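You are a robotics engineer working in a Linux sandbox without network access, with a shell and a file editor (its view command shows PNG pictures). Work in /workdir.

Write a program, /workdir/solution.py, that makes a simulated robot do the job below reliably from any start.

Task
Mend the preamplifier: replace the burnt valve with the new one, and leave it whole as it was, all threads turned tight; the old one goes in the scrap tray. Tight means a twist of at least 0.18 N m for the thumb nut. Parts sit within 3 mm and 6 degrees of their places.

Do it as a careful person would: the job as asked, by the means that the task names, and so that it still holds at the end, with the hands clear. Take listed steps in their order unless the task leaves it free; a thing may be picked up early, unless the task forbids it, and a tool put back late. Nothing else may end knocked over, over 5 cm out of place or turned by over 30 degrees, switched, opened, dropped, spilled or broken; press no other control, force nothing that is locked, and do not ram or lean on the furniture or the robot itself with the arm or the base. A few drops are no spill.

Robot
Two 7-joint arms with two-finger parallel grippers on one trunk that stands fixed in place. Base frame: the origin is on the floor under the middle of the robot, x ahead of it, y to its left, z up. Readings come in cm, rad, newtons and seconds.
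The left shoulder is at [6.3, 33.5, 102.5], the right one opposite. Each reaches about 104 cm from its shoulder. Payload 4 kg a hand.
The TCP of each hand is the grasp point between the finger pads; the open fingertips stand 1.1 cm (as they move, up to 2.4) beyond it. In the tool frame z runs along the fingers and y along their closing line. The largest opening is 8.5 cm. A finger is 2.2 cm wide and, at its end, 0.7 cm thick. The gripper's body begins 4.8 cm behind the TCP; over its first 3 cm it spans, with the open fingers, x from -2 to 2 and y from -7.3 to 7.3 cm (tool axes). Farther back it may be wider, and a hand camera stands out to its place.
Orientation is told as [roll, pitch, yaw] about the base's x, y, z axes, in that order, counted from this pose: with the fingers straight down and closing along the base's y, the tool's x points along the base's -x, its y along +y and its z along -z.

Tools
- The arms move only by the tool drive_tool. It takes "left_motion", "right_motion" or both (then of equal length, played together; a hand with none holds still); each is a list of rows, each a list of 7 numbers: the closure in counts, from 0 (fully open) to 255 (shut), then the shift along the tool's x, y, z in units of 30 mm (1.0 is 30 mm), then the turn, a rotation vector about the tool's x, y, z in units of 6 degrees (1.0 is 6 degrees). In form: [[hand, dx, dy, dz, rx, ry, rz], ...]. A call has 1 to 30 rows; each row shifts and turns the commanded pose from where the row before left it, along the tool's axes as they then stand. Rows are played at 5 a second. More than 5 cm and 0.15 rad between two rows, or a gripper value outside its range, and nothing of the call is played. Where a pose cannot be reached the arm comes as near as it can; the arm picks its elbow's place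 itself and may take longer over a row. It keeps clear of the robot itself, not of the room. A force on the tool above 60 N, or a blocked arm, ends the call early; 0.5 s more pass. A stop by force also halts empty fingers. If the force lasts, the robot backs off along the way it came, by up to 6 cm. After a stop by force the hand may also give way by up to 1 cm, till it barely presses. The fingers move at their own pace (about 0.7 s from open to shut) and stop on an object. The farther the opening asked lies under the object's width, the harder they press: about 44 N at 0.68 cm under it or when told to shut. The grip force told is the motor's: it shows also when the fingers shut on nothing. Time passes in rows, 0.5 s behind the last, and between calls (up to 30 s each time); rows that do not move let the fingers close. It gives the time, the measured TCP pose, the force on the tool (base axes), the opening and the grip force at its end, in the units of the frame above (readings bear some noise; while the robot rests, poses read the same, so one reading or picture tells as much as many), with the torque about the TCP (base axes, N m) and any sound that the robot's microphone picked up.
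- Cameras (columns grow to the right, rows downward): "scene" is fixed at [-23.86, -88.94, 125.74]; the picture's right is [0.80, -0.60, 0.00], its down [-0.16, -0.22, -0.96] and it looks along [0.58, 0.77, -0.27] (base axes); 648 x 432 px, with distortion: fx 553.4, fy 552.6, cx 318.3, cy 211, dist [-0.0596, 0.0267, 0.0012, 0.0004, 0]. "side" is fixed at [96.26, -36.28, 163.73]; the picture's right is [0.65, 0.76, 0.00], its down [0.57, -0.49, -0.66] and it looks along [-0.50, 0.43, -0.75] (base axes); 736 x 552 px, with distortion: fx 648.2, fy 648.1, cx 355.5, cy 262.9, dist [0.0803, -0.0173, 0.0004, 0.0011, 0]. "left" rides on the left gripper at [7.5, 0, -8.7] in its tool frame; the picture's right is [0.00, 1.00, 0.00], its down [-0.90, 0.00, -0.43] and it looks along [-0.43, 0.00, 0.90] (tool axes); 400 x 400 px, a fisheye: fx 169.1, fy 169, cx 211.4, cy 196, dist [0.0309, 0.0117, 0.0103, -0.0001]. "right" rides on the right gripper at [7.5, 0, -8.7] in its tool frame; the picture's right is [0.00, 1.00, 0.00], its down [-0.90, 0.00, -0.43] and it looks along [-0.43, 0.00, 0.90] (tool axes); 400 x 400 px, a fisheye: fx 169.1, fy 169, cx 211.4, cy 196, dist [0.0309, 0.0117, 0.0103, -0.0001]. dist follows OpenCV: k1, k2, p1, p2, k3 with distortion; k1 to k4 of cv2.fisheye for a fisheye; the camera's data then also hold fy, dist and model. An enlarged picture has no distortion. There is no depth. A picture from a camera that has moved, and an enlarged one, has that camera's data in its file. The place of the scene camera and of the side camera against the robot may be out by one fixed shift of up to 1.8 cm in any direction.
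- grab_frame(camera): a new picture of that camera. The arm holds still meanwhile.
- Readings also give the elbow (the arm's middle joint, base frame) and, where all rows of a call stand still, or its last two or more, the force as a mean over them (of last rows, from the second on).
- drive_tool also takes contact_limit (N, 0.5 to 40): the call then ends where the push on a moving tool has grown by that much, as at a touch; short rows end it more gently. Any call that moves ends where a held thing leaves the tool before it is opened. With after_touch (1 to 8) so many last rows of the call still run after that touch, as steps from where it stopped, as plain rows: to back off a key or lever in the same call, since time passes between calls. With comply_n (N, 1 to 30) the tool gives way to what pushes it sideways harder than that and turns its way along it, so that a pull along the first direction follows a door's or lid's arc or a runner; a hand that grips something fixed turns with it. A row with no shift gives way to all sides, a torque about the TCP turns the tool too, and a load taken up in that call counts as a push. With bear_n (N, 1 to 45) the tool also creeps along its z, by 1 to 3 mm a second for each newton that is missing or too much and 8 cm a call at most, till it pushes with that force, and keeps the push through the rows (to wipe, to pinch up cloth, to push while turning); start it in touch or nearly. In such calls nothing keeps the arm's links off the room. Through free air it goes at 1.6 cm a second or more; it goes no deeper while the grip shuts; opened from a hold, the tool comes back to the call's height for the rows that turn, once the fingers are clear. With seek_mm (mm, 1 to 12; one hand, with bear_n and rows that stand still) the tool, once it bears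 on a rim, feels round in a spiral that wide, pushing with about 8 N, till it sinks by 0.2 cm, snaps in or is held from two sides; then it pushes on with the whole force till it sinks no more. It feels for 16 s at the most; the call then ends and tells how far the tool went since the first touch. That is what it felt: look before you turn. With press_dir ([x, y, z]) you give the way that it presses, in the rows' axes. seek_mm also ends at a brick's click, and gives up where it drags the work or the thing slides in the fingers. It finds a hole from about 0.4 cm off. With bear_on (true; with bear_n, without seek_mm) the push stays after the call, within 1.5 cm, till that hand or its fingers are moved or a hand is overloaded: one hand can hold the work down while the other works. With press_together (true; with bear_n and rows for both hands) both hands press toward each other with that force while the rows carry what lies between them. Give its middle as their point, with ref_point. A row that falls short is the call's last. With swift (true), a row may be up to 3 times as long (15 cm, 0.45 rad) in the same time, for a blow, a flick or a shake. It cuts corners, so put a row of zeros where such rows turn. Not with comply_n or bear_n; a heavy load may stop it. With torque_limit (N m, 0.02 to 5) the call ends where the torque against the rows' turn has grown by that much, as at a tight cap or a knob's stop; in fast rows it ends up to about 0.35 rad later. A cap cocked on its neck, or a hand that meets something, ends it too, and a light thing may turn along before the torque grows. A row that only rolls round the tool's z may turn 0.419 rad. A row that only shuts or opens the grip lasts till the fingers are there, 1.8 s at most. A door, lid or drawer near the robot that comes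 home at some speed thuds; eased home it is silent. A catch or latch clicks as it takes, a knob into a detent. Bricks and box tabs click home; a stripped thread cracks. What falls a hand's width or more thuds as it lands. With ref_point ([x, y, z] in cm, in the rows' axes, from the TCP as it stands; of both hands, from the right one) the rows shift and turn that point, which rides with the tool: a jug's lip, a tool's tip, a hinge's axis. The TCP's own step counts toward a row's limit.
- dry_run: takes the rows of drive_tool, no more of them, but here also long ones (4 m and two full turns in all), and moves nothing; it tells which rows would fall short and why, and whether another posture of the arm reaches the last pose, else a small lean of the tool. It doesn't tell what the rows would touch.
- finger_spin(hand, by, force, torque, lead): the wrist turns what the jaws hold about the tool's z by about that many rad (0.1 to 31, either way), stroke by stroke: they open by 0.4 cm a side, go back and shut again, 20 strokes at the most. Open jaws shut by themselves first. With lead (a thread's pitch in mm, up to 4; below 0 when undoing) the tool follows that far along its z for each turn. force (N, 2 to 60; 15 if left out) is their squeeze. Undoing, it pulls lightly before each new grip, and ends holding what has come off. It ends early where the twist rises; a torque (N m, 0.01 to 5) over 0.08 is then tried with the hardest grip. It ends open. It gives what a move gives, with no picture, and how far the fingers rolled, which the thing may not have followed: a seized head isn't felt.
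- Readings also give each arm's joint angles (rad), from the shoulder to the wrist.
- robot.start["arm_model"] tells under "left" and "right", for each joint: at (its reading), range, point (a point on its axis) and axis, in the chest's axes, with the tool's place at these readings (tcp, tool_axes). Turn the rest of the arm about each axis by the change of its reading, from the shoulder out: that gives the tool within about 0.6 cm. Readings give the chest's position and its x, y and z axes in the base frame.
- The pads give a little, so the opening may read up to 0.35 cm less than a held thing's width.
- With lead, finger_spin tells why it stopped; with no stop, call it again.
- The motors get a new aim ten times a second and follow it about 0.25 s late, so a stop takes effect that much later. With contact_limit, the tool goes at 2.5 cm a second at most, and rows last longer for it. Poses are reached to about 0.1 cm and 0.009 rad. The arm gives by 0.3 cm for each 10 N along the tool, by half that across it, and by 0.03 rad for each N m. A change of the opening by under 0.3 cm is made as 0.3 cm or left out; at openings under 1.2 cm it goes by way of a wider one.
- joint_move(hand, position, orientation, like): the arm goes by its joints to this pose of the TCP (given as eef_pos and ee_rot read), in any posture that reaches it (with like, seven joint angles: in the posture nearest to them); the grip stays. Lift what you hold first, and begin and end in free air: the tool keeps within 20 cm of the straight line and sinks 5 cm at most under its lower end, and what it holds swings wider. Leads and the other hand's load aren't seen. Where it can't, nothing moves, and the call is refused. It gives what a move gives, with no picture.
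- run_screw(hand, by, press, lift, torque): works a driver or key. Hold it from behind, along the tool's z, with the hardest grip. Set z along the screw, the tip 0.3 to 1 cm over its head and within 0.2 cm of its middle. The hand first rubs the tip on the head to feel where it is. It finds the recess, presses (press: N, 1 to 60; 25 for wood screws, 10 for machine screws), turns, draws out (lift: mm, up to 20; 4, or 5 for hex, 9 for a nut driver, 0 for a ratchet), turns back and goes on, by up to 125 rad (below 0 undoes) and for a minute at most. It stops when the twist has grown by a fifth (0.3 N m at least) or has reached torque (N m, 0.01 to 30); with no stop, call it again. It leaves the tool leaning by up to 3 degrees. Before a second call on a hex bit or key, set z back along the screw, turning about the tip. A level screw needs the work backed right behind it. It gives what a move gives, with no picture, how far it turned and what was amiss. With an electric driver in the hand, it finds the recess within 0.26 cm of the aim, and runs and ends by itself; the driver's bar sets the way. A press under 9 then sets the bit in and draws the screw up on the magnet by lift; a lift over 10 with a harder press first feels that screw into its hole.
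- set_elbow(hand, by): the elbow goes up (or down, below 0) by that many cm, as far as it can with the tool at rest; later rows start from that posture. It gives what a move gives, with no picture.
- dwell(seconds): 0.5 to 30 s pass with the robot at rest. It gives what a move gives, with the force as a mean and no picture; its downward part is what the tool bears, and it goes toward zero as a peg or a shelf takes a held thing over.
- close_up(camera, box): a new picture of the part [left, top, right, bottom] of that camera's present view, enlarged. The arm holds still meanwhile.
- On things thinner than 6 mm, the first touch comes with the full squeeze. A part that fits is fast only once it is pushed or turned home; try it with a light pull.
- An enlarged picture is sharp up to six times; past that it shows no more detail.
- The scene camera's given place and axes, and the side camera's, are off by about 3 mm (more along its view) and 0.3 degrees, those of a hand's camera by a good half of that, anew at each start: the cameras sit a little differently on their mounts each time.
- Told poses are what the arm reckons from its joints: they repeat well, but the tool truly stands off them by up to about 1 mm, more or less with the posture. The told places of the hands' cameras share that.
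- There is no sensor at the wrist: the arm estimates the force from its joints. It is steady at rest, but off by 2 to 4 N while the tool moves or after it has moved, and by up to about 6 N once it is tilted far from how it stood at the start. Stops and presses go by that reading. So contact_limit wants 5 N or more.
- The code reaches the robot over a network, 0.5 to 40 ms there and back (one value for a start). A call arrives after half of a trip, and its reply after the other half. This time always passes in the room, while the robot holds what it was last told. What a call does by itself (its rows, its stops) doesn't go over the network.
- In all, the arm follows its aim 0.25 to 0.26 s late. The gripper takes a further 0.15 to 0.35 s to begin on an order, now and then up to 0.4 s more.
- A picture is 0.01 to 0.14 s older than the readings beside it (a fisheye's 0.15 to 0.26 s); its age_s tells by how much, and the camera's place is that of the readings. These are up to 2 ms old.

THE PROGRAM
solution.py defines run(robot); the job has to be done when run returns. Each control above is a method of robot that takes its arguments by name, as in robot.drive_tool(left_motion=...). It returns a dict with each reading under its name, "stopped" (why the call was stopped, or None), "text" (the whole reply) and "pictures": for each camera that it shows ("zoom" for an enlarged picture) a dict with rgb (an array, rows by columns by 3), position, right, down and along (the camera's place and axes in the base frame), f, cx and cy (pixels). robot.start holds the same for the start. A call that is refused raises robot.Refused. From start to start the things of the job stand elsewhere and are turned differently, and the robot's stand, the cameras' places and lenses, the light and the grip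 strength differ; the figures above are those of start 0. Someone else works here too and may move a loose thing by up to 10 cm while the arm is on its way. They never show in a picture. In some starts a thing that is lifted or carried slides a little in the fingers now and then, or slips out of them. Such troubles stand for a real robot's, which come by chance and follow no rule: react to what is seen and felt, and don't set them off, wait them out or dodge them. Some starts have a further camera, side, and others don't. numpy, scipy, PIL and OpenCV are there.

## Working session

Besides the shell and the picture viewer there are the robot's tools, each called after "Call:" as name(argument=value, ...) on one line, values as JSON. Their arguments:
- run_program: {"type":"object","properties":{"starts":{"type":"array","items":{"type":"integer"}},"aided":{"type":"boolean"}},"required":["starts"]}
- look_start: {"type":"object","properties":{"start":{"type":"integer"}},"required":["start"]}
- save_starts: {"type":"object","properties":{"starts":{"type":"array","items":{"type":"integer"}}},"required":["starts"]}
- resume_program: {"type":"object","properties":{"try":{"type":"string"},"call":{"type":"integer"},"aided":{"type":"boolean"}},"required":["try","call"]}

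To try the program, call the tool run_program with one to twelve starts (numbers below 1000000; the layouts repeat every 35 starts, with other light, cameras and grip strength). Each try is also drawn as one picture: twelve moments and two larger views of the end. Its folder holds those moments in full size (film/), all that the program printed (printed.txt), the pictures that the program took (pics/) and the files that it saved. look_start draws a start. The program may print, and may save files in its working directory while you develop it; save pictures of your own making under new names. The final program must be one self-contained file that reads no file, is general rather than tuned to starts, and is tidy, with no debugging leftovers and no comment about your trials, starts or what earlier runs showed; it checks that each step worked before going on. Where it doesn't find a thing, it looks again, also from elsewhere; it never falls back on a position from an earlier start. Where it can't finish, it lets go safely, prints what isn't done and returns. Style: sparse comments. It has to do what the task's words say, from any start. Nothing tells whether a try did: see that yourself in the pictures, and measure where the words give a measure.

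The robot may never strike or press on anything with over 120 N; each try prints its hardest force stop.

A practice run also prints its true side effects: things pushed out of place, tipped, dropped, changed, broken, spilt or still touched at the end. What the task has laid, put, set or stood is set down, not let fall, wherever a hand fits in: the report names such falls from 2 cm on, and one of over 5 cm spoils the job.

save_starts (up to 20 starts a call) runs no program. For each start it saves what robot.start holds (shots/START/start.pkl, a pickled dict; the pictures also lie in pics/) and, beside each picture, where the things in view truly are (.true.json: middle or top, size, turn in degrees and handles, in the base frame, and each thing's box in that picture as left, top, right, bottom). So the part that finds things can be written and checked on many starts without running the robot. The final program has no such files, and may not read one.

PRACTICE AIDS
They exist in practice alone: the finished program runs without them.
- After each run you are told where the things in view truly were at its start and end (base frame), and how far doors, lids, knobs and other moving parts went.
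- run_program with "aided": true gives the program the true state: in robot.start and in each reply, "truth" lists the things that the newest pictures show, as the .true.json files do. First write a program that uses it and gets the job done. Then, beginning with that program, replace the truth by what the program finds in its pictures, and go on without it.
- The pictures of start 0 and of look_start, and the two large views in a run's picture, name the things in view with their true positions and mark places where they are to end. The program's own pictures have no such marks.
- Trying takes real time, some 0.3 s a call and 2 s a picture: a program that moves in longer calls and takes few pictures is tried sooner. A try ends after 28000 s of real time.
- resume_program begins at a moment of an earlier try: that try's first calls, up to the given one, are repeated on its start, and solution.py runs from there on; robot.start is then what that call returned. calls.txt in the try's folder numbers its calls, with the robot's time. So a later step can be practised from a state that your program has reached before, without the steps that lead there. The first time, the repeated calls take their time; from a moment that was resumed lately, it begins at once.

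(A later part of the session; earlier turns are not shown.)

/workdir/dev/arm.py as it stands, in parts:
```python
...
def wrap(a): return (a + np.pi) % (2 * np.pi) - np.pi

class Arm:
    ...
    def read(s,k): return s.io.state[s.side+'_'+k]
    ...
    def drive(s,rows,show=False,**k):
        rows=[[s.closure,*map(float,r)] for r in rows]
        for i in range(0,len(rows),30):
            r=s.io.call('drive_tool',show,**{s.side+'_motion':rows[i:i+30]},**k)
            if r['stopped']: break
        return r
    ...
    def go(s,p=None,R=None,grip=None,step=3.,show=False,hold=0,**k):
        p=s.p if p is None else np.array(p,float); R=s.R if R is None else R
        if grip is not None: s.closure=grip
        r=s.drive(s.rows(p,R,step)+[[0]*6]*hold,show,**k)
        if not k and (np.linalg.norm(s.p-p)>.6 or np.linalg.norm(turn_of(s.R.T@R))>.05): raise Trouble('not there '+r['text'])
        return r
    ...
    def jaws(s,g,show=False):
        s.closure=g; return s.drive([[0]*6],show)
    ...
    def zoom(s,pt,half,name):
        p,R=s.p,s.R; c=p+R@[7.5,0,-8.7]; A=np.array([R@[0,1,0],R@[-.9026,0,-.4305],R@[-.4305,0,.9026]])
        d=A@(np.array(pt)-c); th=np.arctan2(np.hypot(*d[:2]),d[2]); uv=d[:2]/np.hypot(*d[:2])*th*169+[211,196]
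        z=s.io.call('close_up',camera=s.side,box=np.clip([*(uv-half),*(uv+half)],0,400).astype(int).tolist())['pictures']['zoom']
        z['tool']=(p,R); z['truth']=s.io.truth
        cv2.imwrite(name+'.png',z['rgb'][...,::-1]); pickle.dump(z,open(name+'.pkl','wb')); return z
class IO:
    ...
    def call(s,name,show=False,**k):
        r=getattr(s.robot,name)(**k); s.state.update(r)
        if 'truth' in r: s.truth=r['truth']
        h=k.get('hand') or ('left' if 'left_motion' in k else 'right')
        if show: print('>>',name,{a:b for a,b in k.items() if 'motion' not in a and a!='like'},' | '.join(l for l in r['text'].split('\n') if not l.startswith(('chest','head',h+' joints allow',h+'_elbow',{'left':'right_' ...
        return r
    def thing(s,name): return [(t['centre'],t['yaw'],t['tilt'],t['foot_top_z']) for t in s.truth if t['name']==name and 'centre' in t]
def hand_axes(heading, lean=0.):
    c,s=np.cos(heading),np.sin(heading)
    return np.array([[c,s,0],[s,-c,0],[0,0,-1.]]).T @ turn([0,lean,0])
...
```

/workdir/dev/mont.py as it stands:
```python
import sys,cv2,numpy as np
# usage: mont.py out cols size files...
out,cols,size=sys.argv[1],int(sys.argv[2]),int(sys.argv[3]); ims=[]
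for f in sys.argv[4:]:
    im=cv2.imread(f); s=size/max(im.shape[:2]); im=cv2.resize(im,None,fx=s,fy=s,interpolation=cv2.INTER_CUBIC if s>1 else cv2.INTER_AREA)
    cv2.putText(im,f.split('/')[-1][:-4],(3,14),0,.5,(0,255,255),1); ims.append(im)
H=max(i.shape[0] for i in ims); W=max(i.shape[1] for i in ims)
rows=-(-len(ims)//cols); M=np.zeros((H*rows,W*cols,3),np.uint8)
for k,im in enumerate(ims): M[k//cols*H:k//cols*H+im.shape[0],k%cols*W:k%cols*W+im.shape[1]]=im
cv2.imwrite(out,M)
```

```bash
cd /workdir; head -10 runs/012_start0/printed.txt | cut -c1-300 ; python3 dev/mont.py v/m.png 4 480 runs/012_start0/{a_tray,b_tray,c_new,d_new,e_new,f_new,f_scene}.png
```

```text
>> drive_tool {} time_s: 548.1 | eef_pos: [53.39,-24.68,89.09] | ee_rot: [0.002,0.908,-1.564] | force: [-0.1,-1.6,-0.9] | ft_torque: [0.3,0.04,0.02] | gripper_width: 2.79 | grip_force: 43.7 | joint angles: [-0.559,0.833,-0.377,1.641,-0.674,1.098,2.274]
>> drive_tool {'contact_limit': 5} time_s: 551.0 | eef_pos: [53.31,-24.64,81.69] | ee_rot: [-0.003,0.907,-1.574] | force: [-0.1,-2.7,1.2] | ft_torque: [0.39,-0.08,-0.14] | gripper_width: 2.79 | grip_force: 44.1 | joint angles: [-0.564,0.977,-0.382,1.66,-0.674,0.972,2.372] | stopped in row 8 (right h
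[([53.4, -22.8, 80.2], -90.0, 52, [76.6, 83.9])]
[([53.4, -22.8, 80.2], -90.0, 52, [76.6, 83.9])]
>> drive_tool {} time_s: 552.3 | eef_pos: [53.31,-24.65,81.66] | ee_rot: [-0.003,0.907,-1.576] | force: [-0.1,-2.5,-0.1] | mean force: [-0.03,-2.6,0.08] | ft_torque: [0.33,-0.1,-0.16] | gripper_width: 4.65 | grip_force: 0.0 | joint angles: [-0.564,0.979,-0.382,1.66,-0.674,0.972,2.372]
>> dwell {'seconds': 1} time_s: 553.8 | eef_pos: [53.31,-24.65,81.67] | ee_rot: [-0.003,0.907,-1.574] | force: [0.0,-2.6,-0.2] | mean force: [-0.07,-2.61,-0.16] | ft_torque: [0.36,-0.09,-0.16] | gripper_width: 4.65 | grip_force: 0.0 | joint angles: [-0.564,0.979,-0.382,1.66,-0.674,0.972,2.372]
>> drive_tool {} time_s: 555.1 | eef_pos: [53.32,-29.44,88.41] | ee_rot: [-0.003,0.907,-1.576] | force: [0.2,-2.9,0.3] | ft_torque: [0.25,0.07,-0.23] | gripper_width: 4.65 | grip_force: 0.1 | joint angles: [-0.637,0.866,-0.368,1.585,-0.616,1.166,2.288]
[([53.6, -23.3, 78.8], 165.0, 92, [76.9, 80.7])]
>> drive_tool {} time_s: 559.7 | eef_pos: [61.29,-12.81,83.26] | ee_rot: [-0.005,-0.002,-1.565] | force: [1.2,-0.5,-1.2] | ft_torque: [0.01,0.19,-0.1] | gripper_width: 5.83 | grip_force: 0.0 | joint angles: [0.372,0.857,0.049,1.241,-0.042,1.051,1.258]
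>> drive_tool {} time_s: 561.2 | eef_pos: [61.3,-12.82,83.27] | ee_rot: [-0.005,-0.002,-1.565] | force: [1.3,-0.7,-1.4] | mean force: [1.22,-0.63,-1.28] | ft_torque: [0.04,0.22,-0.1] | gripper_width: 2.79 | grip_force: 43.6 | joint angles: [0.372,0.857,0.049,1.241,-0.042,1.051,1.258]
```

View /workdir/v/m.png

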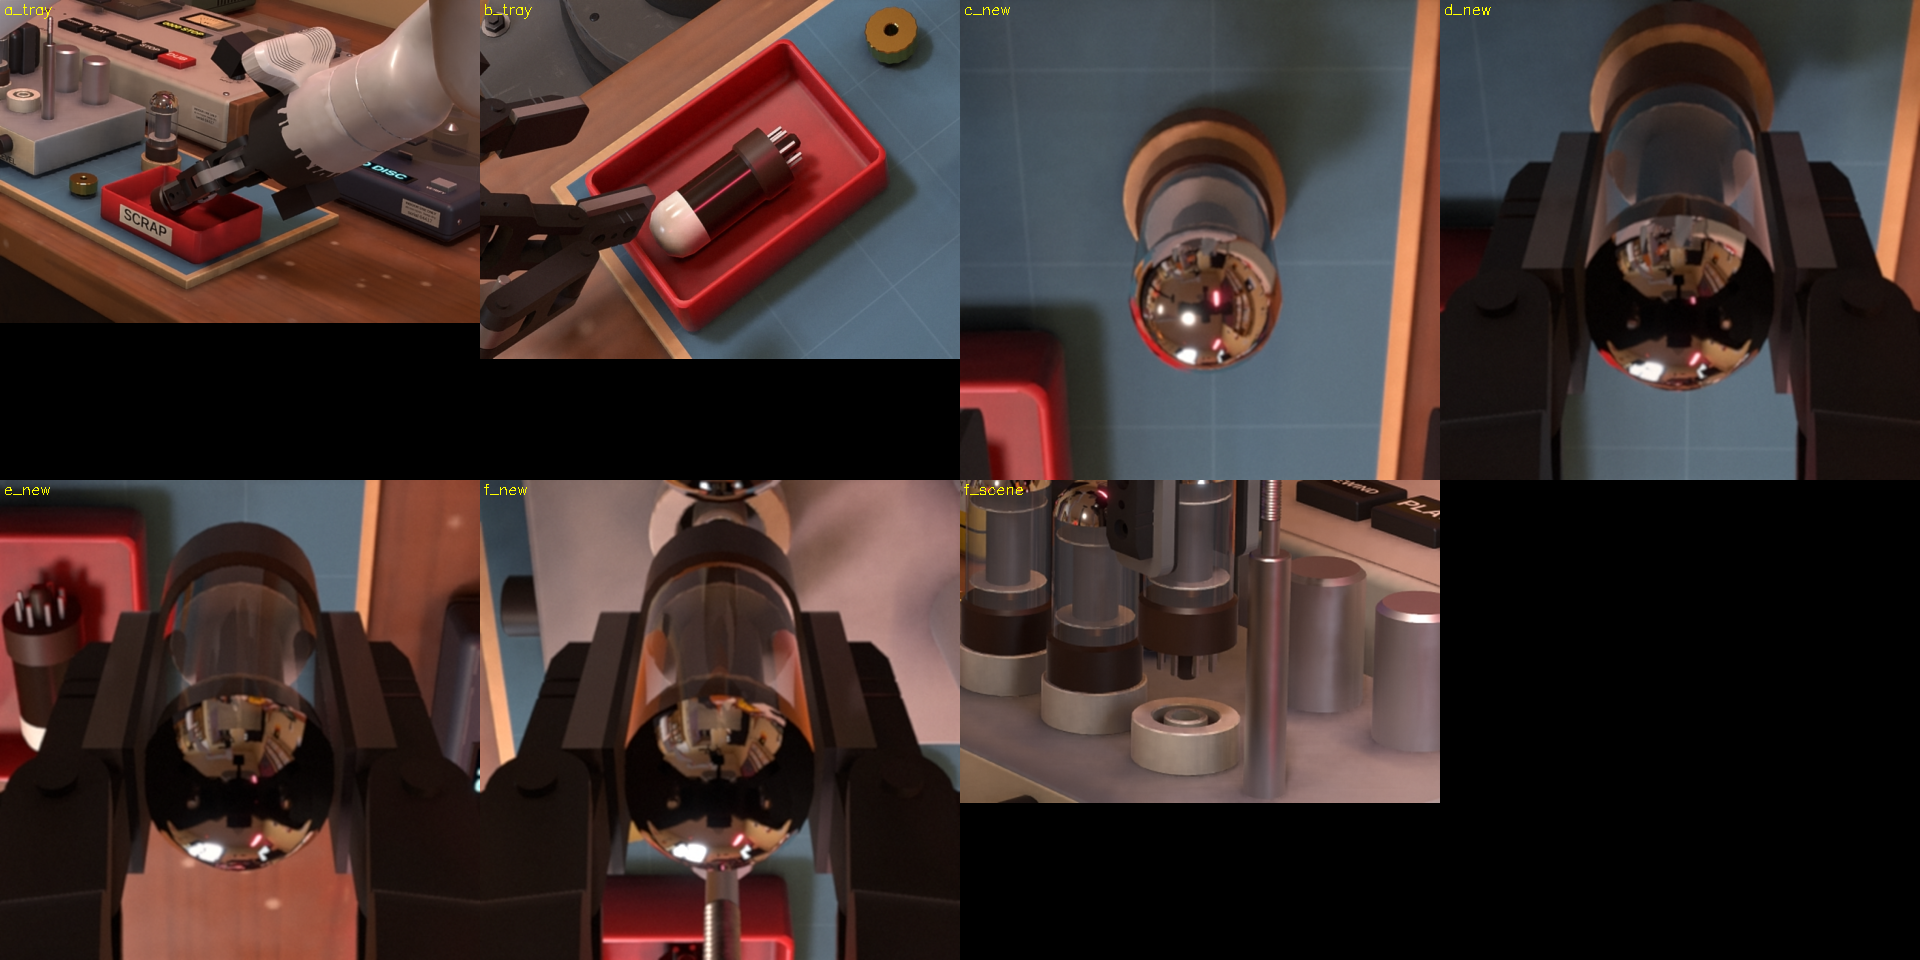

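```bash
cd /workdir; cat > dev/e1.py <<'E'
def brief(a,r,*x): print(np.round(a.p,2),a.read('force'),a.read('gripper_width'),(r['stopped'] or '')[:60],r.get('heard'),*x)
def run(robot):
    io=IO(robot); b=Arm(io,'right'); b.closure=255; H=np.pi/2; Z=hand_axes(H)
    so=np.array([54.9,0.1,87.3])
    b.go(so+[0,0,.3],Z,step=.3)
    for i in range(4):
        r=b.drive([[0,0,.1,0,0,0]]+[[0]*6]*3); brief(b,r,io.thing('valve')[-1])
    r=b.drive([[0,0,-.25,0,0,0]]+[[0]*6]*3); brief(b,r)
    r=b.drive([[0,0,-.1,0,0,0]]+[[0]*6]*3); brief(b,r)
    b.jaws(80); b.go(b.p+[0,0,12]); print(io.thing('valve'))
    b.go([45,-30,110])
    a=Arm(io,'left'); Y=hand_axes(-H)
    a.go([62,34,92],Y,grip=100);a.go([62,34,83],Y); a.go([62,34,79.35],Y); r=a.jaws(255); brief(a,r)
    a.go([62,34,96]); a.go([54.9,4.6,96],Y); print(io.thing('clamp bar'))
    for d in ([.3,0],[.2,0],[0,.2],[0,.1],[0,0]):
        a.go(np.r_[54.9+d[0],4.6+d[1],94.6],Y);a.go(np.r_[54.9+d[0],4.6+d[1],94.2],Y); print('  ',io.thing('clamp bar'))
        r=a.go(np.r_[54.9+d[0],4.6+d[1],90.6],Y,contact_limit=6,step=.2); brief(a,r,d,io.thing('clamp bar'))
        if d!=[0,0]: a.go(a.p+[0,0,3.3])
    a.jaws(100); a.go(a.p+[0,0,8]); print(io.thing('clamp bar'))
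    a.go([51.1,28.1,99],Y,grip=0); a.go([51.1,28.1,85.5],Y); r=a.jaws(255); brief(a,r)
    a.go([51.1,28.1,101.5]); a.go([54.9,4.6,101.5],Y); a.go([54.9,4.6,92.5],Y,step=1)
    for d in ([.3,0],[.2,0],[0,.2],[0,0]):
        a.go(np.r_[54.9+d[0],4.6+d[1],92.5],Y);a.go(np.r_[54.9+d[0],4.6+d[1],91.8],Y); print('  ',io.thing('valve cage'))
        r=a.go(np.r_[54.9+d[0],4.6+d[1],89.],Y,contact_limit=6,step=.2); brief(a,r,d,io.thing('valve cage'))
        if d!=[0,0]: a.go(a.p+[0,0,2.5])
    a.jaws(0); a.go(a.p+[0,0,8]); print(io.thing('valve cage'))
    a.go([62.9,22,97],hand_axes(np.pi),grip=130); a.go([62.9,22,79.45]); r=a.jaws(255); brief(a,r)
    a.go([62.9,22,96]); a.go([54.9,12.8,96],Y)
    for d in ([.3,0],[.2,0],[0,.2],[0,0]):
        a.go(np.r_[54.9+d[0],12.8+d[1],95],Y);a.go(np.r_[54.9+d[0],12.8+d[1],94.4],Y); print('  ',io.thing('thumb nut')[0])
        r=a.go(np.r_[54.9+d[0],12.8+d[1],92.],Y,contact_limit=6,step=.15); brief(a,r,d,io.thing('thumb nut')[0])
        if d!=[0,0]: a.go(a.p+[0,0,1.5])
    for i in range(6):
        r=io.call('finger_spin',True,hand='left',by=31,force=20,lead=1.0,torque=.3); print(io.thing('thumb nut')[0])
        if r['stopped']: break
E
cat dev/arm.py dev/e1.py > solution.py; tail -1 runs/012_start0/calls.txt
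```

```text
164 589.9 s drive_tool
```

Call:
resume_program(try="runs/012_start0", call=164, aided=true)

```text
start 0: the program ran to its end; ended at 895 s after 83 calls; force stops 0; side effects: none; picture: runs/013_start0/film.png
truly, at the start (base frame, cm): preamplifier chassis middle [56.8, 4.6, 84.1], turned -90.0 degrees; valve cage middle [54.9, 4.6, 85.4], turned -90.0 degrees; valve middle [54.9, 9.1, 85.0], turned -90.0 degrees; valve middle [54.9, 4.6, 85.0], turned -90.0 degrees; valve middle [61.3, -12.9, 80.9], turned -90.0 degrees; thumb nut middle [54.9, 12.8, 90.6], turned -90.0 degrees; thumb nut middle [54.9, -3.6, 90.6], turned -90.0 degrees; burnt valve middle [54.9, 0.1, 85.0], turned -90.0 degrees; scrap tray top [53.3, -22.6, 77.3], turned -90.0 degrees; scrap tray middle [53.3, -22.6, 78.4], turned -90.0 degrees
truly, at the end (base frame, cm): preamplifier chassis middle [56.8, 4.6, 84.1], turned -90.0 degrees; clamp bar middle [54.9, 4.5, 89.0], turned -90.0 degrees; valve cage middle [54.9, 4.6, 85.4], turned -90.0 degrees; valve middle [54.9, 9.1, 85.0], turned -90.0 degrees; valve middle [54.9, 4.6, 85.0], turned -90.0 degrees; valve middle [54.9, 0.1, 85.1], turned -90.0 degrees; thumb nut middle [54.9, 12.8, 90.6], turned 144.0 degrees; thumb nut middle [51.5, -12.4, 77.7], turned -95.0 degrees; burnt valve middle [53.6, -23.3, 78.8], turned 165.0 degrees; scrap tray top [53.3, -22.6, 77.3], turned -90.0 degrees; preamplifier service board middle [56.8, 4.6, 77.1], turned -90.0 degrees; cassette deck rewind button middle [74.5, 13.5, 82.6], slid to -0.0 (shut 0.0, open 0.2); cassette deck play button middle [74.5, 9.5, 82.6], slid to -0.0 (shut 0.0, open 0.2); cassette deck forward button middle [74.5, 5.5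, 82.6], slid to -0.0 (shut 0.0, open 0.2); cassette deck power switch middle [75.9, 21.0, 83.5], turned to 0.0 degrees (shut 0.0, open 50.0); cassette deck stop button middle [74.5, 1.5, 82.6], slid to -0.0 (shut 0.0, open 0.2)
truly, parts that move: cassette deck dub button slides from 0 (shut) to 2 (open) mm: -0 at the start, -0 to -0 on the way, -0 at the end; cassette deck stop button slides from 0 (shut) to 2 (open) mm: -0 at the start, -0 to -0 on the way, -0 at the end; cassette deck input knob turns from 0 (shut) to 270 (open) degrees: 162 at the start, 162 to 162 on the way, 162 at the end; cassette deck forward button slides from 0 (shut) to 2 (open) mm: -0 at the start, -0 to -0 on the way, -0 at the end; disc writer write button slides from 0 (shut) to 2 (open) mm: -0 at the start, -0 to -0 on the way, -0 at the end; disc writer verify button slides from 0 (shut) to 2 (open) mm: -0 at the start, -0 to -0 on the way, -0 at the end; disc writer lid turns from 0 (shut) to 100 (open) degrees: -0 at the start, -0 to -0 on the way, -0 at the end; cassette deck play button slides from 0 (shut) to 2 (open) mm: -0 at the start, -0 to -0 on the way, -0 at the end
54.9, 4.6, 87.7], -90.0, 0, [83.2, 92.1])]
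[54.95  4.59 89.49] [-0.4, -1.0, -2.3] 5.61 stopped in row 15 (left hand): the force on the tool changed None [0, 0] [([55.0, 4.6, 85.4], -90.0, 0, [80.9, 89.9])]
[([55.0, 4.6, 85.4], -90.0, 0, [80.9, 89.8])]
[62.99 22.05 79.51] [-1.3, 0.9, 0.9] 2.57  None
   ([55.2, 12.9, 92.6], 174.0, 1, [91.7, 93.4])
[55.18 12.88 93.87] [-0.6, 1.5, -0.2] 2.57 stopped in row 7 (left hand): the force on the tool changed  None [0.3, 0] ([55.2, 12.9, 92.1], 173.0, 0, [91.3, 92.9])
   ([55.1, 12.9, 92.7], 173.0, 0, [91.9, 93.5])
[55.08 12.76 93.88] [-2.5, 0.9, 0.5] 2.57 stopped in row 8 (left hand): the force on the tool changed  None [0.2, 0] ([55.1, 12.8, 92.1], 173.0, 0, [91.3, 92.9])
   ([55.0, 13.0, 92.6], 173.0, 0, [91.8, 93.4])
[54.94 12.86 92.99] [-2.4, -1.5, 0.2] 2.57 stopped in row 11 (left hand): the force on the tool changed None [0, 0.2] ([55.0, 12.8, 91.2], 171.0, 0, [90.4, 92.0])
   ([54.9, 12.8, 92.6], 172.0, 0, [91.8, 93.4])
[54.88 12.87 92.98] [-0.6, -0.6, 1.1] 2.57 stopped in row 12 (left hand): the force on the tool changed None [0, 0] ([54.9, 12.8, 91.2], 171.0, 0, [90.4, 92.0])
>> finger_spin {'hand': 'left', 'by': 31, 'force': 20, 'lead': 1.0, 'torque': 0.3} time_s: 771.9 | eef_pos: [54.89,12.82,92.8] | ee_rot: [0.002,-0.004,-0.697] | force: [-1.7,-2.6,0.1] | mean force: [-1.71,-2.55,0.07] | ft_torque: [0.32,-0.15,-0.02] | gripper_width: 3.81 | grip_force: 0.0 | joint angles: [-0.077,0.792,-0.908,1.367,0.628,1.278,2.978] | fingers rolled: 14.835 | strokes: 6
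([54.9, 12.8, 91.0], 28.0, 0, [90.2, 91.8])
>> finger_spin {'hand': 'left', 'by': 31, 'force': 20, 'lead': 1.0, 'torque': 0.3} time_s: 843.1 | eef_pos: [54.94,12.74,92.65] | ee_rot: [0.002,-0.007,-0.7] | force: [-1.2,2.4,0.2] | mean force: [-1.16,2.24,0.07] | ft_torque: [-0.35,-0.06,-0.04] | gripper_width: 3.6 | grip_force: 0.1 | joint angles: [-0.082,0.796,-0.915,1.372,0.637,1.271,2.976] | fingers rolled: 15.708 | strokes: 6
([54.9, 12.8, 90.8], -152.0, 0, [90.0, 91.6])
>> finger_spin {'hand': 'left', 'by': 31, 'force': 20, 'lead': 1.0, 'torque': 0.3} time_s: 895.4 | eef_pos: [54.87,12.84,92.62] | ee_rot: [-0.003,0.011,2.134] | force: [-0.6,-0.2,-0.3] | mean force: [-0.43,-0.2,-0.34] | ft_torque: [-0.05,0.0,-0.09] | gripper_width: 3.6 | grip_force: 0.1 | joint angles: [0.255,0.625,-0.225,1.395,0.143,1.127,0.508] | fingers rolled: 7.208 | strokes: 5 | stopped: the twist at the wrist rose to the torque asked for
([54.9, 12.8, 90.6], 144.0, 0, [89.8, 91.4])
```

```bash
cd /workdir; head -32 runs/013_start0/printed.txt | cut -c1-200 | sed 's/stopped in row/row/; s/(.* hand): the force on the tool changed//'
```

```text
[54.93  0.16 87.39] [1.9, -1.7, 0.6] 2.79  None ([55.0, 0.1, 85.1], -90.0, 0, [81.2, 89.0])
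[54.95  0.17 87.38] [1.1, -2.5, 4.7] 2.79  None ([55.0, 0.1, 85.1], -90.0, 0, [81.2, 89.0])
[54.95  0.16 87.38] [0.7, -2.6, 8.7] 2.79  None ([55.0, 0.1, 85.1], -90.0, 0, [81.1, 89.0])
[54.95  0.17 87.37] [-0.7, -3.3, 13.3] 2.79  None ([55.0, 0.1, 85.1], -90.0, 0, [81.1, 89.0])
[54.94  0.15 87.39] [1.9, -1.5, 3.3] 2.79  None
[54.91  0.12 87.51] [2.5, -2.0, -1.2] 2.79  None
[([54.9, 9.1, 85.0], -90.0, 0, [81.1, 88.9]), ([54.9, 4.6, 85.0], -90.0, 0, [81.1, 88.9]), ([54.9, 0.1, 85.1], -90.0, 0, [81.2, 89.0])]
[61.97 34.06 79.34] [-1.6, 0.3, 0.1] 3.41  None
[([55.0, 4.6, 93.9], -90.0, 0, [93.4, 94.3])]
   [([55.2, 4.6, 92.1], -90.0, 0, [91.7, 92.5])]
[55.19  4.64 93.73] [-0.6, 0.8, 2.5] 3.41 row 5   None [0.3, 0] [([55.2, 4.6, 91.7], -90.0, 0, [91.3, 92.1])]
   [([55.2, 4.5, 92.1], -90.0, 0, [91.7, 92.5])]
[55.16  4.53 93.74] [-1.2, 0.8, 2.1] 3.41 row 6   None [0.2, 0] [([55.2, 4.5, 91.7], -90.0, 0, [91.3, 92.1])]
   [([55.0, 4.7, 92.2], -91.0, 1, [91.7, 92.7])]
[54.91  4.74 91.03] [-1.0, -0.7, -0.1] 3.41 row 19  None [0, 0.2] [([54.9, 4.7, 89.0], -90.0, 0, [88.6, 89.4])]
   [([54.9, 4.6, 92.1], -90.0, 0, [91.7, 92.5])]
[54.91  4.68 91.03] [0.1, -0.9, 1.0] 3.41 row 18  None [0, 0.1] [([54.9, 4.7, 89.0], -90.0, 0, [88.6, 89.4])]
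   [([54.9, 4.6, 92.2], -90.0, 1, [91.8, 92.7])]
[54.95  4.57 91.03] [-1.4, 0.6, 0.3] 3.41 row 19  None [0, 0] [([55.0, 4.5, 89.0], -90.0, 0, [88.6, 89.4])]
[([55.0, 4.5, 89.0], -90.0, 0, [88.6, 89.4])]
[51.09 28.06 85.52] [-1.0, 0.5, 0.7] 5.61  None
   [([55.2, 4.6, 87.7], -91.0, 0, [83.2, 92.2])]
[55.23  4.62 91.25] [0.3, -0.2, -0.2] 5.61 row 6   None [0.3, 0] [([55.2, 4.6, 87.1], -91.0, 0, [82.6, 91.6])]
   [([55.1, 4.6, 87.6], -90.0, 0, [83.1, 92.1])]
[55.    4.6  89.53] [-1.3, -0.4, -1.5] 5.61 row 14  None [0.2, 0] [([55.0, 4.6, 85.4], -90.0, 0, [80.9, 89.9])]
   [([54.9, 4.8, 87.6], -90.0, 0, [83.1, 92.1])]
[54.92  4.72 89.51] [-1.6, 0.1, -2.0] 5.61 row 14  None [0, 0.2] [([54.9, 4.7, 85.4], -90.0, 0, [80.9, 89.9])]
   [([54.9, 4.6, 87.7], -90.0, 0, [83.2, 92.1])]
[54.95  4.59 89.49] [-0.4, -1.0, -2.3] 5.61 row 15  None [0, 0] [([55.0, 4.6, 85.4], -90.0, 0, [80.9, 89.9])]
[([55.0, 4.6, 85.4], -90.0, 0, [80.9, 89.8])]
[62.99 22.05 79.51] [-1.3, 0.9, 0.9] 2.57  None
   ([55.2, 12.9, 92.6], 174.0, 1, [91.7, 93.4])
```

```bash
cd /workdir; cat > dev/e1.py <<'E'
def brief(a,r,*x): print(np.round(a.p,2),a.read('force'),a.read('gripper_width'),(r['stopped'] or '')[:60],r.get('heard'),*x)
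def run(robot):
    io=IO(robot); b=Arm(io,'right'); b.closure=255; H=np.pi/2; Z=hand_axes(H)
    so=np.array([54.9,0.1,87.3])
    b.go(so+[0,0,.3],Z,step=.3)
    for i in range(9):
        r=b.drive([[0,0,.1,0,0,0]]+[[0]*6]*3); brief(b,r,io.thing('valve')[-1])
    for i in range(14):
        r=b.drive([[0,0,-.1,0,0,0]]+[[0]*6]*3); brief(b,r,io.thing('valve')[-1])
    r=b.go(so+[0,0,-.3],contact_limit=6,step=.2); brief(b,r)
    r=b.drive([[0]*6]*10,True,bear_n=28); brief(b,r,io.thing('valve')[-1])
    r=b.drive([[0]*6]*3); brief(b,r)
E
cat dev/arm.py dev/e1.py > solution.py; tail -1 runs/013_start0/calls.txt
```

```text
247 895.4 s finger_spin
```

Call:
resume_program(try="runs/012_start0", call=164, aided=true)

```text
start 0: the program ran to its end; ended at 628 s after 27 calls; force stops 0; side effects: valve v2 is still touched; picture: runs/014_start0/film.png
truly, at the start (base frame, cm): preamplifier chassis middle [56.8, 4.6, 84.1], turned -90.0 degrees; valve cage middle [54.9, 4.6, 85.4], turned -90.0 degrees; valve middle [54.9, 9.1, 85.0], turned -90.0 degrees; valve middle [54.9, 4.6, 85.0], turned -90.0 degrees; valve middle [61.3, -12.9, 80.9], turned -90.0 degrees; thumb nut middle [54.9, 12.8, 90.6], turned -90.0 degrees; thumb nut middle [54.9, -3.6, 90.6], turned -90.0 degrees; burnt valve middle [54.9, 0.1, 85.0], turned -90.0 degrees; scrap tray top [53.3, -22.6, 77.3], turned -90.0 degrees; scrap tray middle [53.3, -22.6, 78.4], turned -90.0 degrees
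truly, at the end (base frame, cm): preamplifier chassis middle [56.9, 4.6, 84.1], turned -90.0 degrees; clamp bar middle [62.0, 34.0, 77.3], turned -90.0 degrees; valve cage middle [51.1, 28.1, 81.4], turned -90.0 degrees; valve middle [55.0, 9.1, 85.0], turned -90.0 degrees; valve middle [55.0, 4.6, 85.0], turned -90.0 degrees; valve middle [54.9, 0.1, 85.0], turned -90.0 degrees; thumb nut middle [63.0, 22.0, 77.7], turned 85.0 degrees; thumb nut middle [51.6, -12.4, 77.7], turned -95.0 degrees; burnt valve middle [53.6, -23.3, 78.8], turned 165.0 degrees; scrap tray top [53.4, -22.6, 77.3], turned -90.0 degrees; preamplifier service board middle [56.9, 4.6, 77.1], turned -90.0 degrees; cassette deck stop button middle [74.5, 1.5, 82.6], slid to -0.0 (shut 0.0, open 0.2); cassette deck dub button middle [74.5, -2.5, 82.6], slid to -0.0 (shut 0.0, open 0.2); cassette deck forward button middle [74.5, 5.5, 82.6], slid to -0.0 (shut 0.0, open 0.2); cassette deck play button middle [74.5, 9.5, 82.6], slid to -0.0 (shut 0.0, open 0.2); cassette deck input knob middle [76.0, -9.5, 83.1], turned to 162.0 degrees (shut 0.0, open 270.0)
truly, parts that move: cassette deck stop button slides from 0 (shut) to 2 (open) mm: -0 at the start, -0 to -0 on the way, -0 at the end; cassette deck dub button slides from 0 (shut) to 2 (open) mm: -0 at the start, -0 to -0 on the way, -0 at the end; cassette deck forward button slides from 0 (shut) to 2 (open) mm: -0 at the start, -0 to -0 on the way, -0 at the end; cassette deck play button slides from 0 (shut) to 2 (open) mm: -0 at the start, -0 to -0 on the way, -0 at the end; cassette deck input knob turns from 0 (shut) to 270 (open) degrees: 162 at the start, 162 to 162 on the way, 162 at the end
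 [0.4, -3.1, 9.4] 2.79  None ([55.0, 0.2, 85.1], -90.0, 0, [81.2, 89.0])
[54.94  0.18 87.37] [-0.4, -3.2, 13.3] 2.79  None ([55.0, 0.2, 85.1], -90.0, 0, [81.1, 89.0])
[54.95  0.18 87.36] [-1.6, -4.0, 17.7] 2.79  None ([55.0, 0.2, 85.1], -90.0, 0, [81.1, 89.0])
[54.94  0.17 87.28] [-2.3, -5.0, 21.3] 2.79  snap ([54.9, 0.1, 85.0], -90.0, 0, [81.1, 88.9])
[54.94  0.17 87.28] [-4.3, -6.8, 26.0] 2.79  None ([55.0, 0.1, 85.0], -90.0, 0, [81.1, 88.9])
[54.95  0.18 87.28] [-5.8, -8.1, 30.5] 2.79  None ([55.0, 0.1, 85.0], -90.0, 0, [81.1, 88.9])
[54.95  0.18 87.28] [-7.9, -9.3, 34.8] 2.79  None ([55.0, 0.1, 85.0], -90.0, 0, [81.1, 88.9])
[54.95  0.18 87.27] [-5.4, -7.0, 30.0] 2.79  None ([55.0, 0.1, 85.0], -90.0, 0, [81.1, 88.9])
[54.95  0.18 87.27] [-4.1, -6.1, 25.3] 2.79  None ([55.0, 0.1, 85.0], -90.0, 0, [81.1, 88.9])
[54.96  0.18 87.27] [-2.7, -5.3, 20.8] 2.79  None ([55.0, 0.1, 85.0], -90.0, 0, [81.1, 88.9])
[54.96  0.18 87.27] [-1.6, -4.4, 16.2] 2.79  None ([55.0, 0.1, 85.0], -90.0, 0, [81.1, 88.9])
[54.96  0.18 87.27] [-0.3, -3.5, 11.8] 2.79  None ([55.0, 0.1, 85.0], -90.0, 0, [81.1, 88.9])
[54.96  0.19 87.27] [0.9, -2.5, 7.4] 2.79  None ([55.0, 0.2, 85.0], -90.0, 0, [81.1, 88.9])
[54.96  0.19 87.27] [2.2, -1.4, 2.9] 2.79  None ([55.0, 0.1, 85.0], -90.0, 0, [81.1, 88.9])
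[54.96  0.18 87.28] [4.4, 0.3, -2.4] 2.79  None ([55.0, 0.1, 85.0], -90.0, 0, [81.1, 88.9])
[54.96  0.18 87.28] [5.6, 1.3, -7.0] 2.79  None ([55.0, 0.1, 85.0], -90.0, 0, [81.1, 88.9])
[54.96  0.18 87.28] [6.8, 2.3, -11.3] 2.79  None ([55.0, 0.1, 85.0], -90.0, 0, [81.1, 88.9])
[54.96  0.18 87.28] [8.2, 3.3, -15.6] 2.79  None ([55.0, 0.1, 85.0], -90.0, 0, [81.1, 88.9])
[54.91  0.17 87.29] [9.4, 3.8, -19.8] 2.79  None ([54.9, 0.1, 85.0], -90.0, 0, [81.1, 88.9])
[54.87  0.13 88.88] [2.0, -1.5, 0.1] 2.79  pop ([54.9, 0.1, 86.6], -90.0, 0, [82.6, 90.5])
[54.85  0.14 89.17] [2.1, -0.9, 0.1] 2.79  None ([54.9, 0.1, 86.8], -90.0, 0, [82.9, 90.8])
[54.87  0.17 87.39] [1.0, -1.2, 0.6] 2.79 stopped in row 11 (right hand): the force on the tool change None
>> drive_tool {'bear_n': 28} time_s: 626.9 | eef_pos: [54.93,0.17,87.26] | ee_rot: [0.002,0.005,-1.562] | force: [-7.2,-6.5,27.8] | mean force: [-5.51,-5.31,23.27] | ft_torque: [-0.23,0.42,0.03] | gripper_width: 2.79 | grip_force: 43.9 | joint angles: [0.59,0.813,-0.003,1.192,-0.002,1.133,0.988] | heard: snap
[54.93  0.17 87.26] [-7.2, -6.5, 27.8] 2.79  snap ([54.9, 0.1, 85.0], -90.0, 0, [81.1, 88.9])
[54.93  0.18 87.26] [-7.0, -6.4, 27.6] 2.79  None
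```

```bash
cd /workdir; cut -c1-330 runs/014_start0/printed.txt; cat > dev/e1.py <<'E'
def run(robot):
    io=IO(robot); a=Arm(io,'left')
    a.jaws(255); y0=a.read('ee_rot')[2]
    def st(d):
        r=a.drive([[0,0,0,0,0,np.degrees(d)/6]]+[[0]*6]*3)
        print(d,round(wrap(y0-a.read('ee_rot')[2]),3),a.read('ft_torque')[2],a.read('grip_force'),r.get('heard'),r['stopped'],io.thing('thumb nut')[0][1])
    for d in [.01]*5+[.03]*4+[-.01]*6+[-.05]*6+[.05]*8+[.1]*12: st(d)
    a.jaws(130); a.go(a.p+[0,0,6]); a.go([45,4.6,99],hand_axes(-np.pi/2),grip=255); a.go([45,4.6,81.5])
    for f in(8,15,30):
        r=a.go([54,4.6,81.5],contact_limit=f,step=.3); print(a.p,r['stopped'],io.thing('preamplifier chassis'),io.thing('preamplifier service board')); a.go(a.p-[1,0,0])
E
cat dev/arm.py dev/e1.py > solution.py
```

```text
[54.9   0.19 87.39] [2.1, -2.0, 1.9] 2.79  None ([54.9, 0.2, 85.1], -90.0, 0, [81.2, 89.0])
[54.91  0.19 87.38] [1.6, -2.5, 5.2] 2.79  None ([54.9, 0.2, 85.1], -90.0, 0, [81.2, 89.0])
[54.93  0.19 87.37] [0.4, -3.1, 9.4] 2.79  None ([55.0, 0.2, 85.1], -90.0, 0, [81.2, 89.0])
[54.94  0.18 87.37] [-0.4, -3.2, 13.3] 2.79  None ([55.0, 0.2, 85.1], -90.0, 0, [81.1, 89.0])
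[54.95  0.18 87.36] [-1.6, -4.0, 17.7] 2.79  None ([55.0, 0.2, 85.1], -90.0, 0, [81.1, 89.0])
[54.94  0.17 87.28] [-2.3, -5.0, 21.3] 2.79  snap ([54.9, 0.1, 85.0], -90.0, 0, [81.1, 88.9])
[54.94  0.17 87.28] [-4.3, -6.8, 26.0] 2.79  None ([55.0, 0.1, 85.0], -90.0, 0, [81.1, 88.9])
[54.95  0.18 87.28] [-5.8, -8.1, 30.5] 2.79  None ([55.0, 0.1, 85.0], -90.0, 0, [81.1, 88.9])
[54.95  0.18 87.28] [-7.9, -9.3, 34.8] 2.79  None ([55.0, 0.1, 85.0], -90.0, 0, [81.1, 88.9])
[54.95  0.18 87.27] [-5.4, -7.0, 30.0] 2.79  None ([55.0, 0.1, 85.0], -90.0, 0, [81.1, 88.9])
[54.95  0.18 87.27] [-4.1, -6.1, 25.3] 2.79  None ([55.0, 0.1, 85.0], -90.0, 0, [81.1, 88.9])
[54.96  0.18 87.27] [-2.7, -5.3, 20.8] 2.79  None ([55.0, 0.1, 85.0], -90.0, 0, [81.1, 88.9])
[54.96  0.18 87.27] [-1.6, -4.4, 16.2] 2.79  None ([55.0, 0.1, 85.0], -90.0, 0, [81.1, 88.9])
[54.96  0.18 87.27] [-0.3, -3.5, 11.8] 2.79  None ([55.0, 0.1, 85.0], -90.0, 0, [81.1, 88.9])
[54.96  0.19 87.27] [0.9, -2.5, 7.4] 2.79  None ([55.0, 0.2, 85.0], -90.0, 0, [81.1, 88.9])
[54.96  0.19 87.27] [2.2, -1.4, 2.9] 2.79  None ([55.0, 0.1, 85.0], -90.0, 0, [81.1, 88.9])
[54.96  0.18 87.28] [4.4, 0.3, -2.4] 2.79  None ([55.0, 0.1, 85.0], -90.0, 0, [81.1, 88.9])
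[54.96  0.18 87.28] [5.6, 1.3, -7.0] 2.79  None ([55.0, 0.1, 85.0], -90.0, 0, [81.1, 88.9])
[54.96  0.18 87.28] [6.8, 2.3, -11.3] 2.79  None ([55.0, 0.1, 85.0], -90.0, 0, [81.1, 88.9])
[54.96  0.18 87.28] [8.2, 3.3, -15.6] 2.79  None ([55.0, 0.1, 85.0], -90.0, 0, [81.1, 88.9])
[54.91  0.17 87.29] [9.4, 3.8, -19.8] 2.79  None ([54.9, 0.1, 85.0], -90.0, 0, [81.1, 88.9])
[54.87  0.13 88.88] [2.0, -1.5, 0.1] 2.79  pop ([54.9, 0.1, 86.6], -90.0, 0, [82.6, 90.5])
[54.85  0.14 89.17] [2.1, -0.9, 0.1] 2.79  None ([54.9, 0.1, 86.8], -90.0, 0, [82.9, 90.8])
[54.87  0.17 87.39] [1.0, -1.2, 0.6] 2.79 stopped in row 11 (right hand): the force on the tool change None
>> drive_tool {'bear_n': 28} time_s: 626.9 | eef_pos: [54.93,0.17,87.26] | ee_rot: [0.002,0.005,-1.562] | force: [-7.2,-6.5,27.8] | mean force: [-5.51,-5.31,23.27] | ft_torque: [-0.23,0.42,0.03] | gripper_width: 2.79 | grip_force: 43.9 | joint angles: [0.59,0.813,-0.003,1.192,-0.002,1.133,0.988] | heard: snap
[54.93  0.17 87.26] [-7.2, -6.5, 27.8] 2.79  snap ([54.9, 0.1, 85.0], -90.0, 0, [81.1, 88.9])
[54.93  0.18 87.26] [-7.0, -6.4, 27.6] 2.79  None
```

Call:
resume_program(try="runs/013_start0", call=247, aided=true)

```text
start 0: the program ran to its end; ended at 969 s after 52 calls; force stops 0; side effects: none; picture: runs/015_start0/film.png
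truly, at the start (base frame, cm): preamplifier chassis middle [56.8, 4.6, 84.1], turned -90.0 degrees; valve cage middle [54.9, 4.6, 85.4], turned -90.0 degrees; valve middle [54.9, 9.1, 85.0], turned -90.0 degrees; valve middle [54.9, 4.6, 85.0], turned -90.0 degrees; valve middle [61.3, -12.9, 80.9], turned -90.0 degrees; thumb nut middle [54.9, 12.8, 90.6], turned -90.0 degrees; thumb nut middle [54.9, -3.6, 90.6], turned -90.0 degrees; burnt valve middle [54.9, 0.1, 85.0], turned -90.0 degrees; scrap tray top [53.3, -22.6, 77.3], turned -90.0 degrees; scrap tray middle [53.3, -22.6, 78.4], turned -90.0 degrees
truly, at the end (base frame, cm): preamplifier chassis middle [62.0, 4.6, 84.1], turned -90.0 degrees; clamp bar middle [60.1, 4.6, 89.0], turned -90.0 degrees; valve cage middle [60.1, 4.6, 85.4], turned -90.0 degrees; valve middle [60.1, 9.2, 85.0], turned -90.0 degrees; valve middle [60.1, 4.7, 85.0], turned -90.0 degrees; valve middle [60.0, 0.2, 85.1], turned -90.0 degrees; thumb nut middle [60.1, 12.9, 90.6], turned 131.0 degrees; thumb nut middle [54.7, -12.5, 77.7], turned -95.0 degrees; burnt valve middle [55.7, -23.5, 78.8], turned 4.0 degrees; scrap tray top [56.5, -22.7, 77.3], turned -90.0 degrees; preamplifier service board middle [60.0, 4.5, 77.1], turned -90.0 degrees; battery drawer middle [63.2, 2.5, 63.8], slid to 0.0 (shut 0.0, open 33.6); cassette deck forward button middle [74.6, 5.5, 82.6], slid to -0.0 (shut 0.0, open 0.2); cassette deck stop button middle [74.6, 1.5, 82.6], slid to -0.0 (shut 0.0, open 0.2); cassette deck play button middle [74.6, 9.5, 82.6], slid to -0.0 (shut 0.0, open 0.2); cassette deck dub button middle [74.5, -2.5, 82.6], slid to -0.0 (shut 0.0, open 0.2)
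truly, parts that move: cassette deck stop button slides from 0 (shut) to 2 (open) mm: -0 at the start, -0 to -0 on the way, -0 at the end; cassette deck dub button slides from 0 (shut) to 2 (open) mm: -0 at the start, -0 to -0 on the way, -0 at the end; cassette deck forward button slides from 0 (shut) to 2 (open) mm: -0 at the start, -0 to -0 on the way, -0 at the end; cassette deck play button slides from 0 (shut) to 2 (open) mm: -0 at the start, -0 to -0 on the way, -0 at the end; cassette deck input knob turns from 0 (shut) to 270 (open) degrees: 162 at the start, 162 to 162 on the way, 162 at the end; cable tester test button slides from 0 (shut) to 2 (open) mm: -0 at the start, -0 to -0 on the way, -0 at the end; cassette deck power switch turns from 0 (shut) to 50 (open) degrees: 0 at the start, 0 to 0 on the way, 0 at the end; disc writer verify button slides from 0 (shut) to 2 (open) mm: -0 at the start, -0 to -0 on the way, -0 at the end
0.01 0.005 -0.06 44.2 None None 144.0
0.01 0.012 0.12 43.9 None None 144.0
0.01 0.026 0.07 43.7 None None 144.0
0.01 0.031 0.04 44.3 None None 144.0
0.01 0.043 0.05 43.5 None None 143.0
0.03 0.073 0.25 43.2 None None 142.0
0.03 0.099 0.22 43.9 None None 141.0
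0.03 0.126 0.28 43.5 None None 140.0
0.03 0.156 0.32 43.9 None None 138.0
-0.01 0.155 0.06 44.3 None None 138.0
-0.01 0.151 0.05 44.0 None None 138.0
-0.01 0.141 -0.15 44.1 None None 138.0
-0.01 0.134 -0.17 44.0 None None 138.0
-0.01 0.123 -0.24 43.9 None None 138.0
-0.01 0.115 -0.35 43.4 None None 138.0
-0.05 0.069 -0.21 44.1 None None 140.0
-0.05 0.017 -0.2 43.8 None None 142.0
-0.05 -0.035 -0.33 43.8 None None 145.0
-0.05 -0.086 -0.24 43.7 None None 148.0
-0.05 -0.138 -0.14 43.4 None None 151.0
-0.05 -0.187 -0.16 44.1 None None 154.0
0.05 -0.144 0.15 43.6 None None 153.0
0.05 -0.095 0.18 44.2 None None 151.0
0.05 -0.046 0.27 44.0 None None 148.0
0.05 0.003 0.13 43.8 None None 146.0
0.05 0.052 0.22 43.9 None None 143.0
0.05 0.098 0.21 43.1 None None 141.0
0.05 0.146 0.29 43.9 None None 139.0
0.05 0.195 0.32 44.2 None None 136.0
0.1 0.294 0.28 43.8 None None 133.0
0.1 0.399 0.27 43.5 None None 132.0
0.1 0.504 0.16 44.0 None None 132.0
0.1 0.6 0.12 44.3 None None 132.0
0.1 0.708 0.05 44.0 None None 132.0
0.1 0.811 -0.04 43.9 None None 132.0
0.1 0.912 -0.2 44.0 None None 132.0
0.1 1.003 0.13 44.3 None None 132.0
0.1 1.096 0.5 43.9 None None 131.0
0.1 1.198 0.39 44.4 None None 131.0
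0.1 1.3 0.32 43.6 None None 131.0
0.1 1.405 0.17 44.1 None None 131.0
[46.04  4.58 81.53] stopped in row 6 (left hand): the force on the tool changed by as much as was asked; the commanded pose now lies on the row's line, as far along as the tool got [([56.8, 4.6, 84.1], -90.0, 0, [76.9, 91.3])] [([56.9, 4.6, 77.1], -90.0, 0, [76.0, 78.3])]
[46.08  4.53 81.57] stopped in row 8 (left hand): the force on the tool changed by as much as was asked; the commanded pose now lies on the row's line, as far along as the tool got [([56.8, 4.6, 84.1], -90.0, 0, [76.9, 91.3])] [([56.9, 4.6, 77.1], -90.0, 0, [76.0, 78.3])]
[51.42  4.54 81.34] stopped in row 28 (left hand): the force on the tool changed by as much as was asked; the commanded pose now lies on the row's line, as far along as the tool got [([62.0, 4.6, 84.1], -90.0, 0, [76.9, 91.3])] [([60.0, 4.5, 77.1], -90.0, 0, [76.0, 78.3])]
```

```bash
cd /workdir
cat > dev/e1.py <<'E'
def run(robot):
    io=IO(robot); a=Arm(io,'left')
    y0=a.read('ee_rot')[2]
    def st(d):
        r=a.drive([[0,0,0,0,0,np.degrees(d)/6]]); T=[]
        for i in range(8): io.call('dwell',seconds=.5); T.append(a.read('ft_torque')[2])
        return round(wrap(y0-a.read('ee_rot')[2]),3),np.mean(T),np.std(T),a.read('force')
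    seq=[.02]*6+[.04]*8+[-.02]*6+[-.04]*12
    st(-.2); st(.2)
    free=[st(d) for d in seq]
    st(.16-.2); st(.2); a.jaws(255); print(st(0))
    for d,f in zip(seq,free):
        g=st(d); a.zoom(a.p-[0,0,2],100,'x') if 0 else 0
        print(d,f[0],g[0],'free %.2f held %.2f sd %.2f diff %.2f'%(f[1],g[1],g[2],g[1]-f[1]),g[3],io.thing('thumb nut')[0][1])
E
cat dev/arm.py dev/e1.py > solution.py
```

```text
(no output)
```

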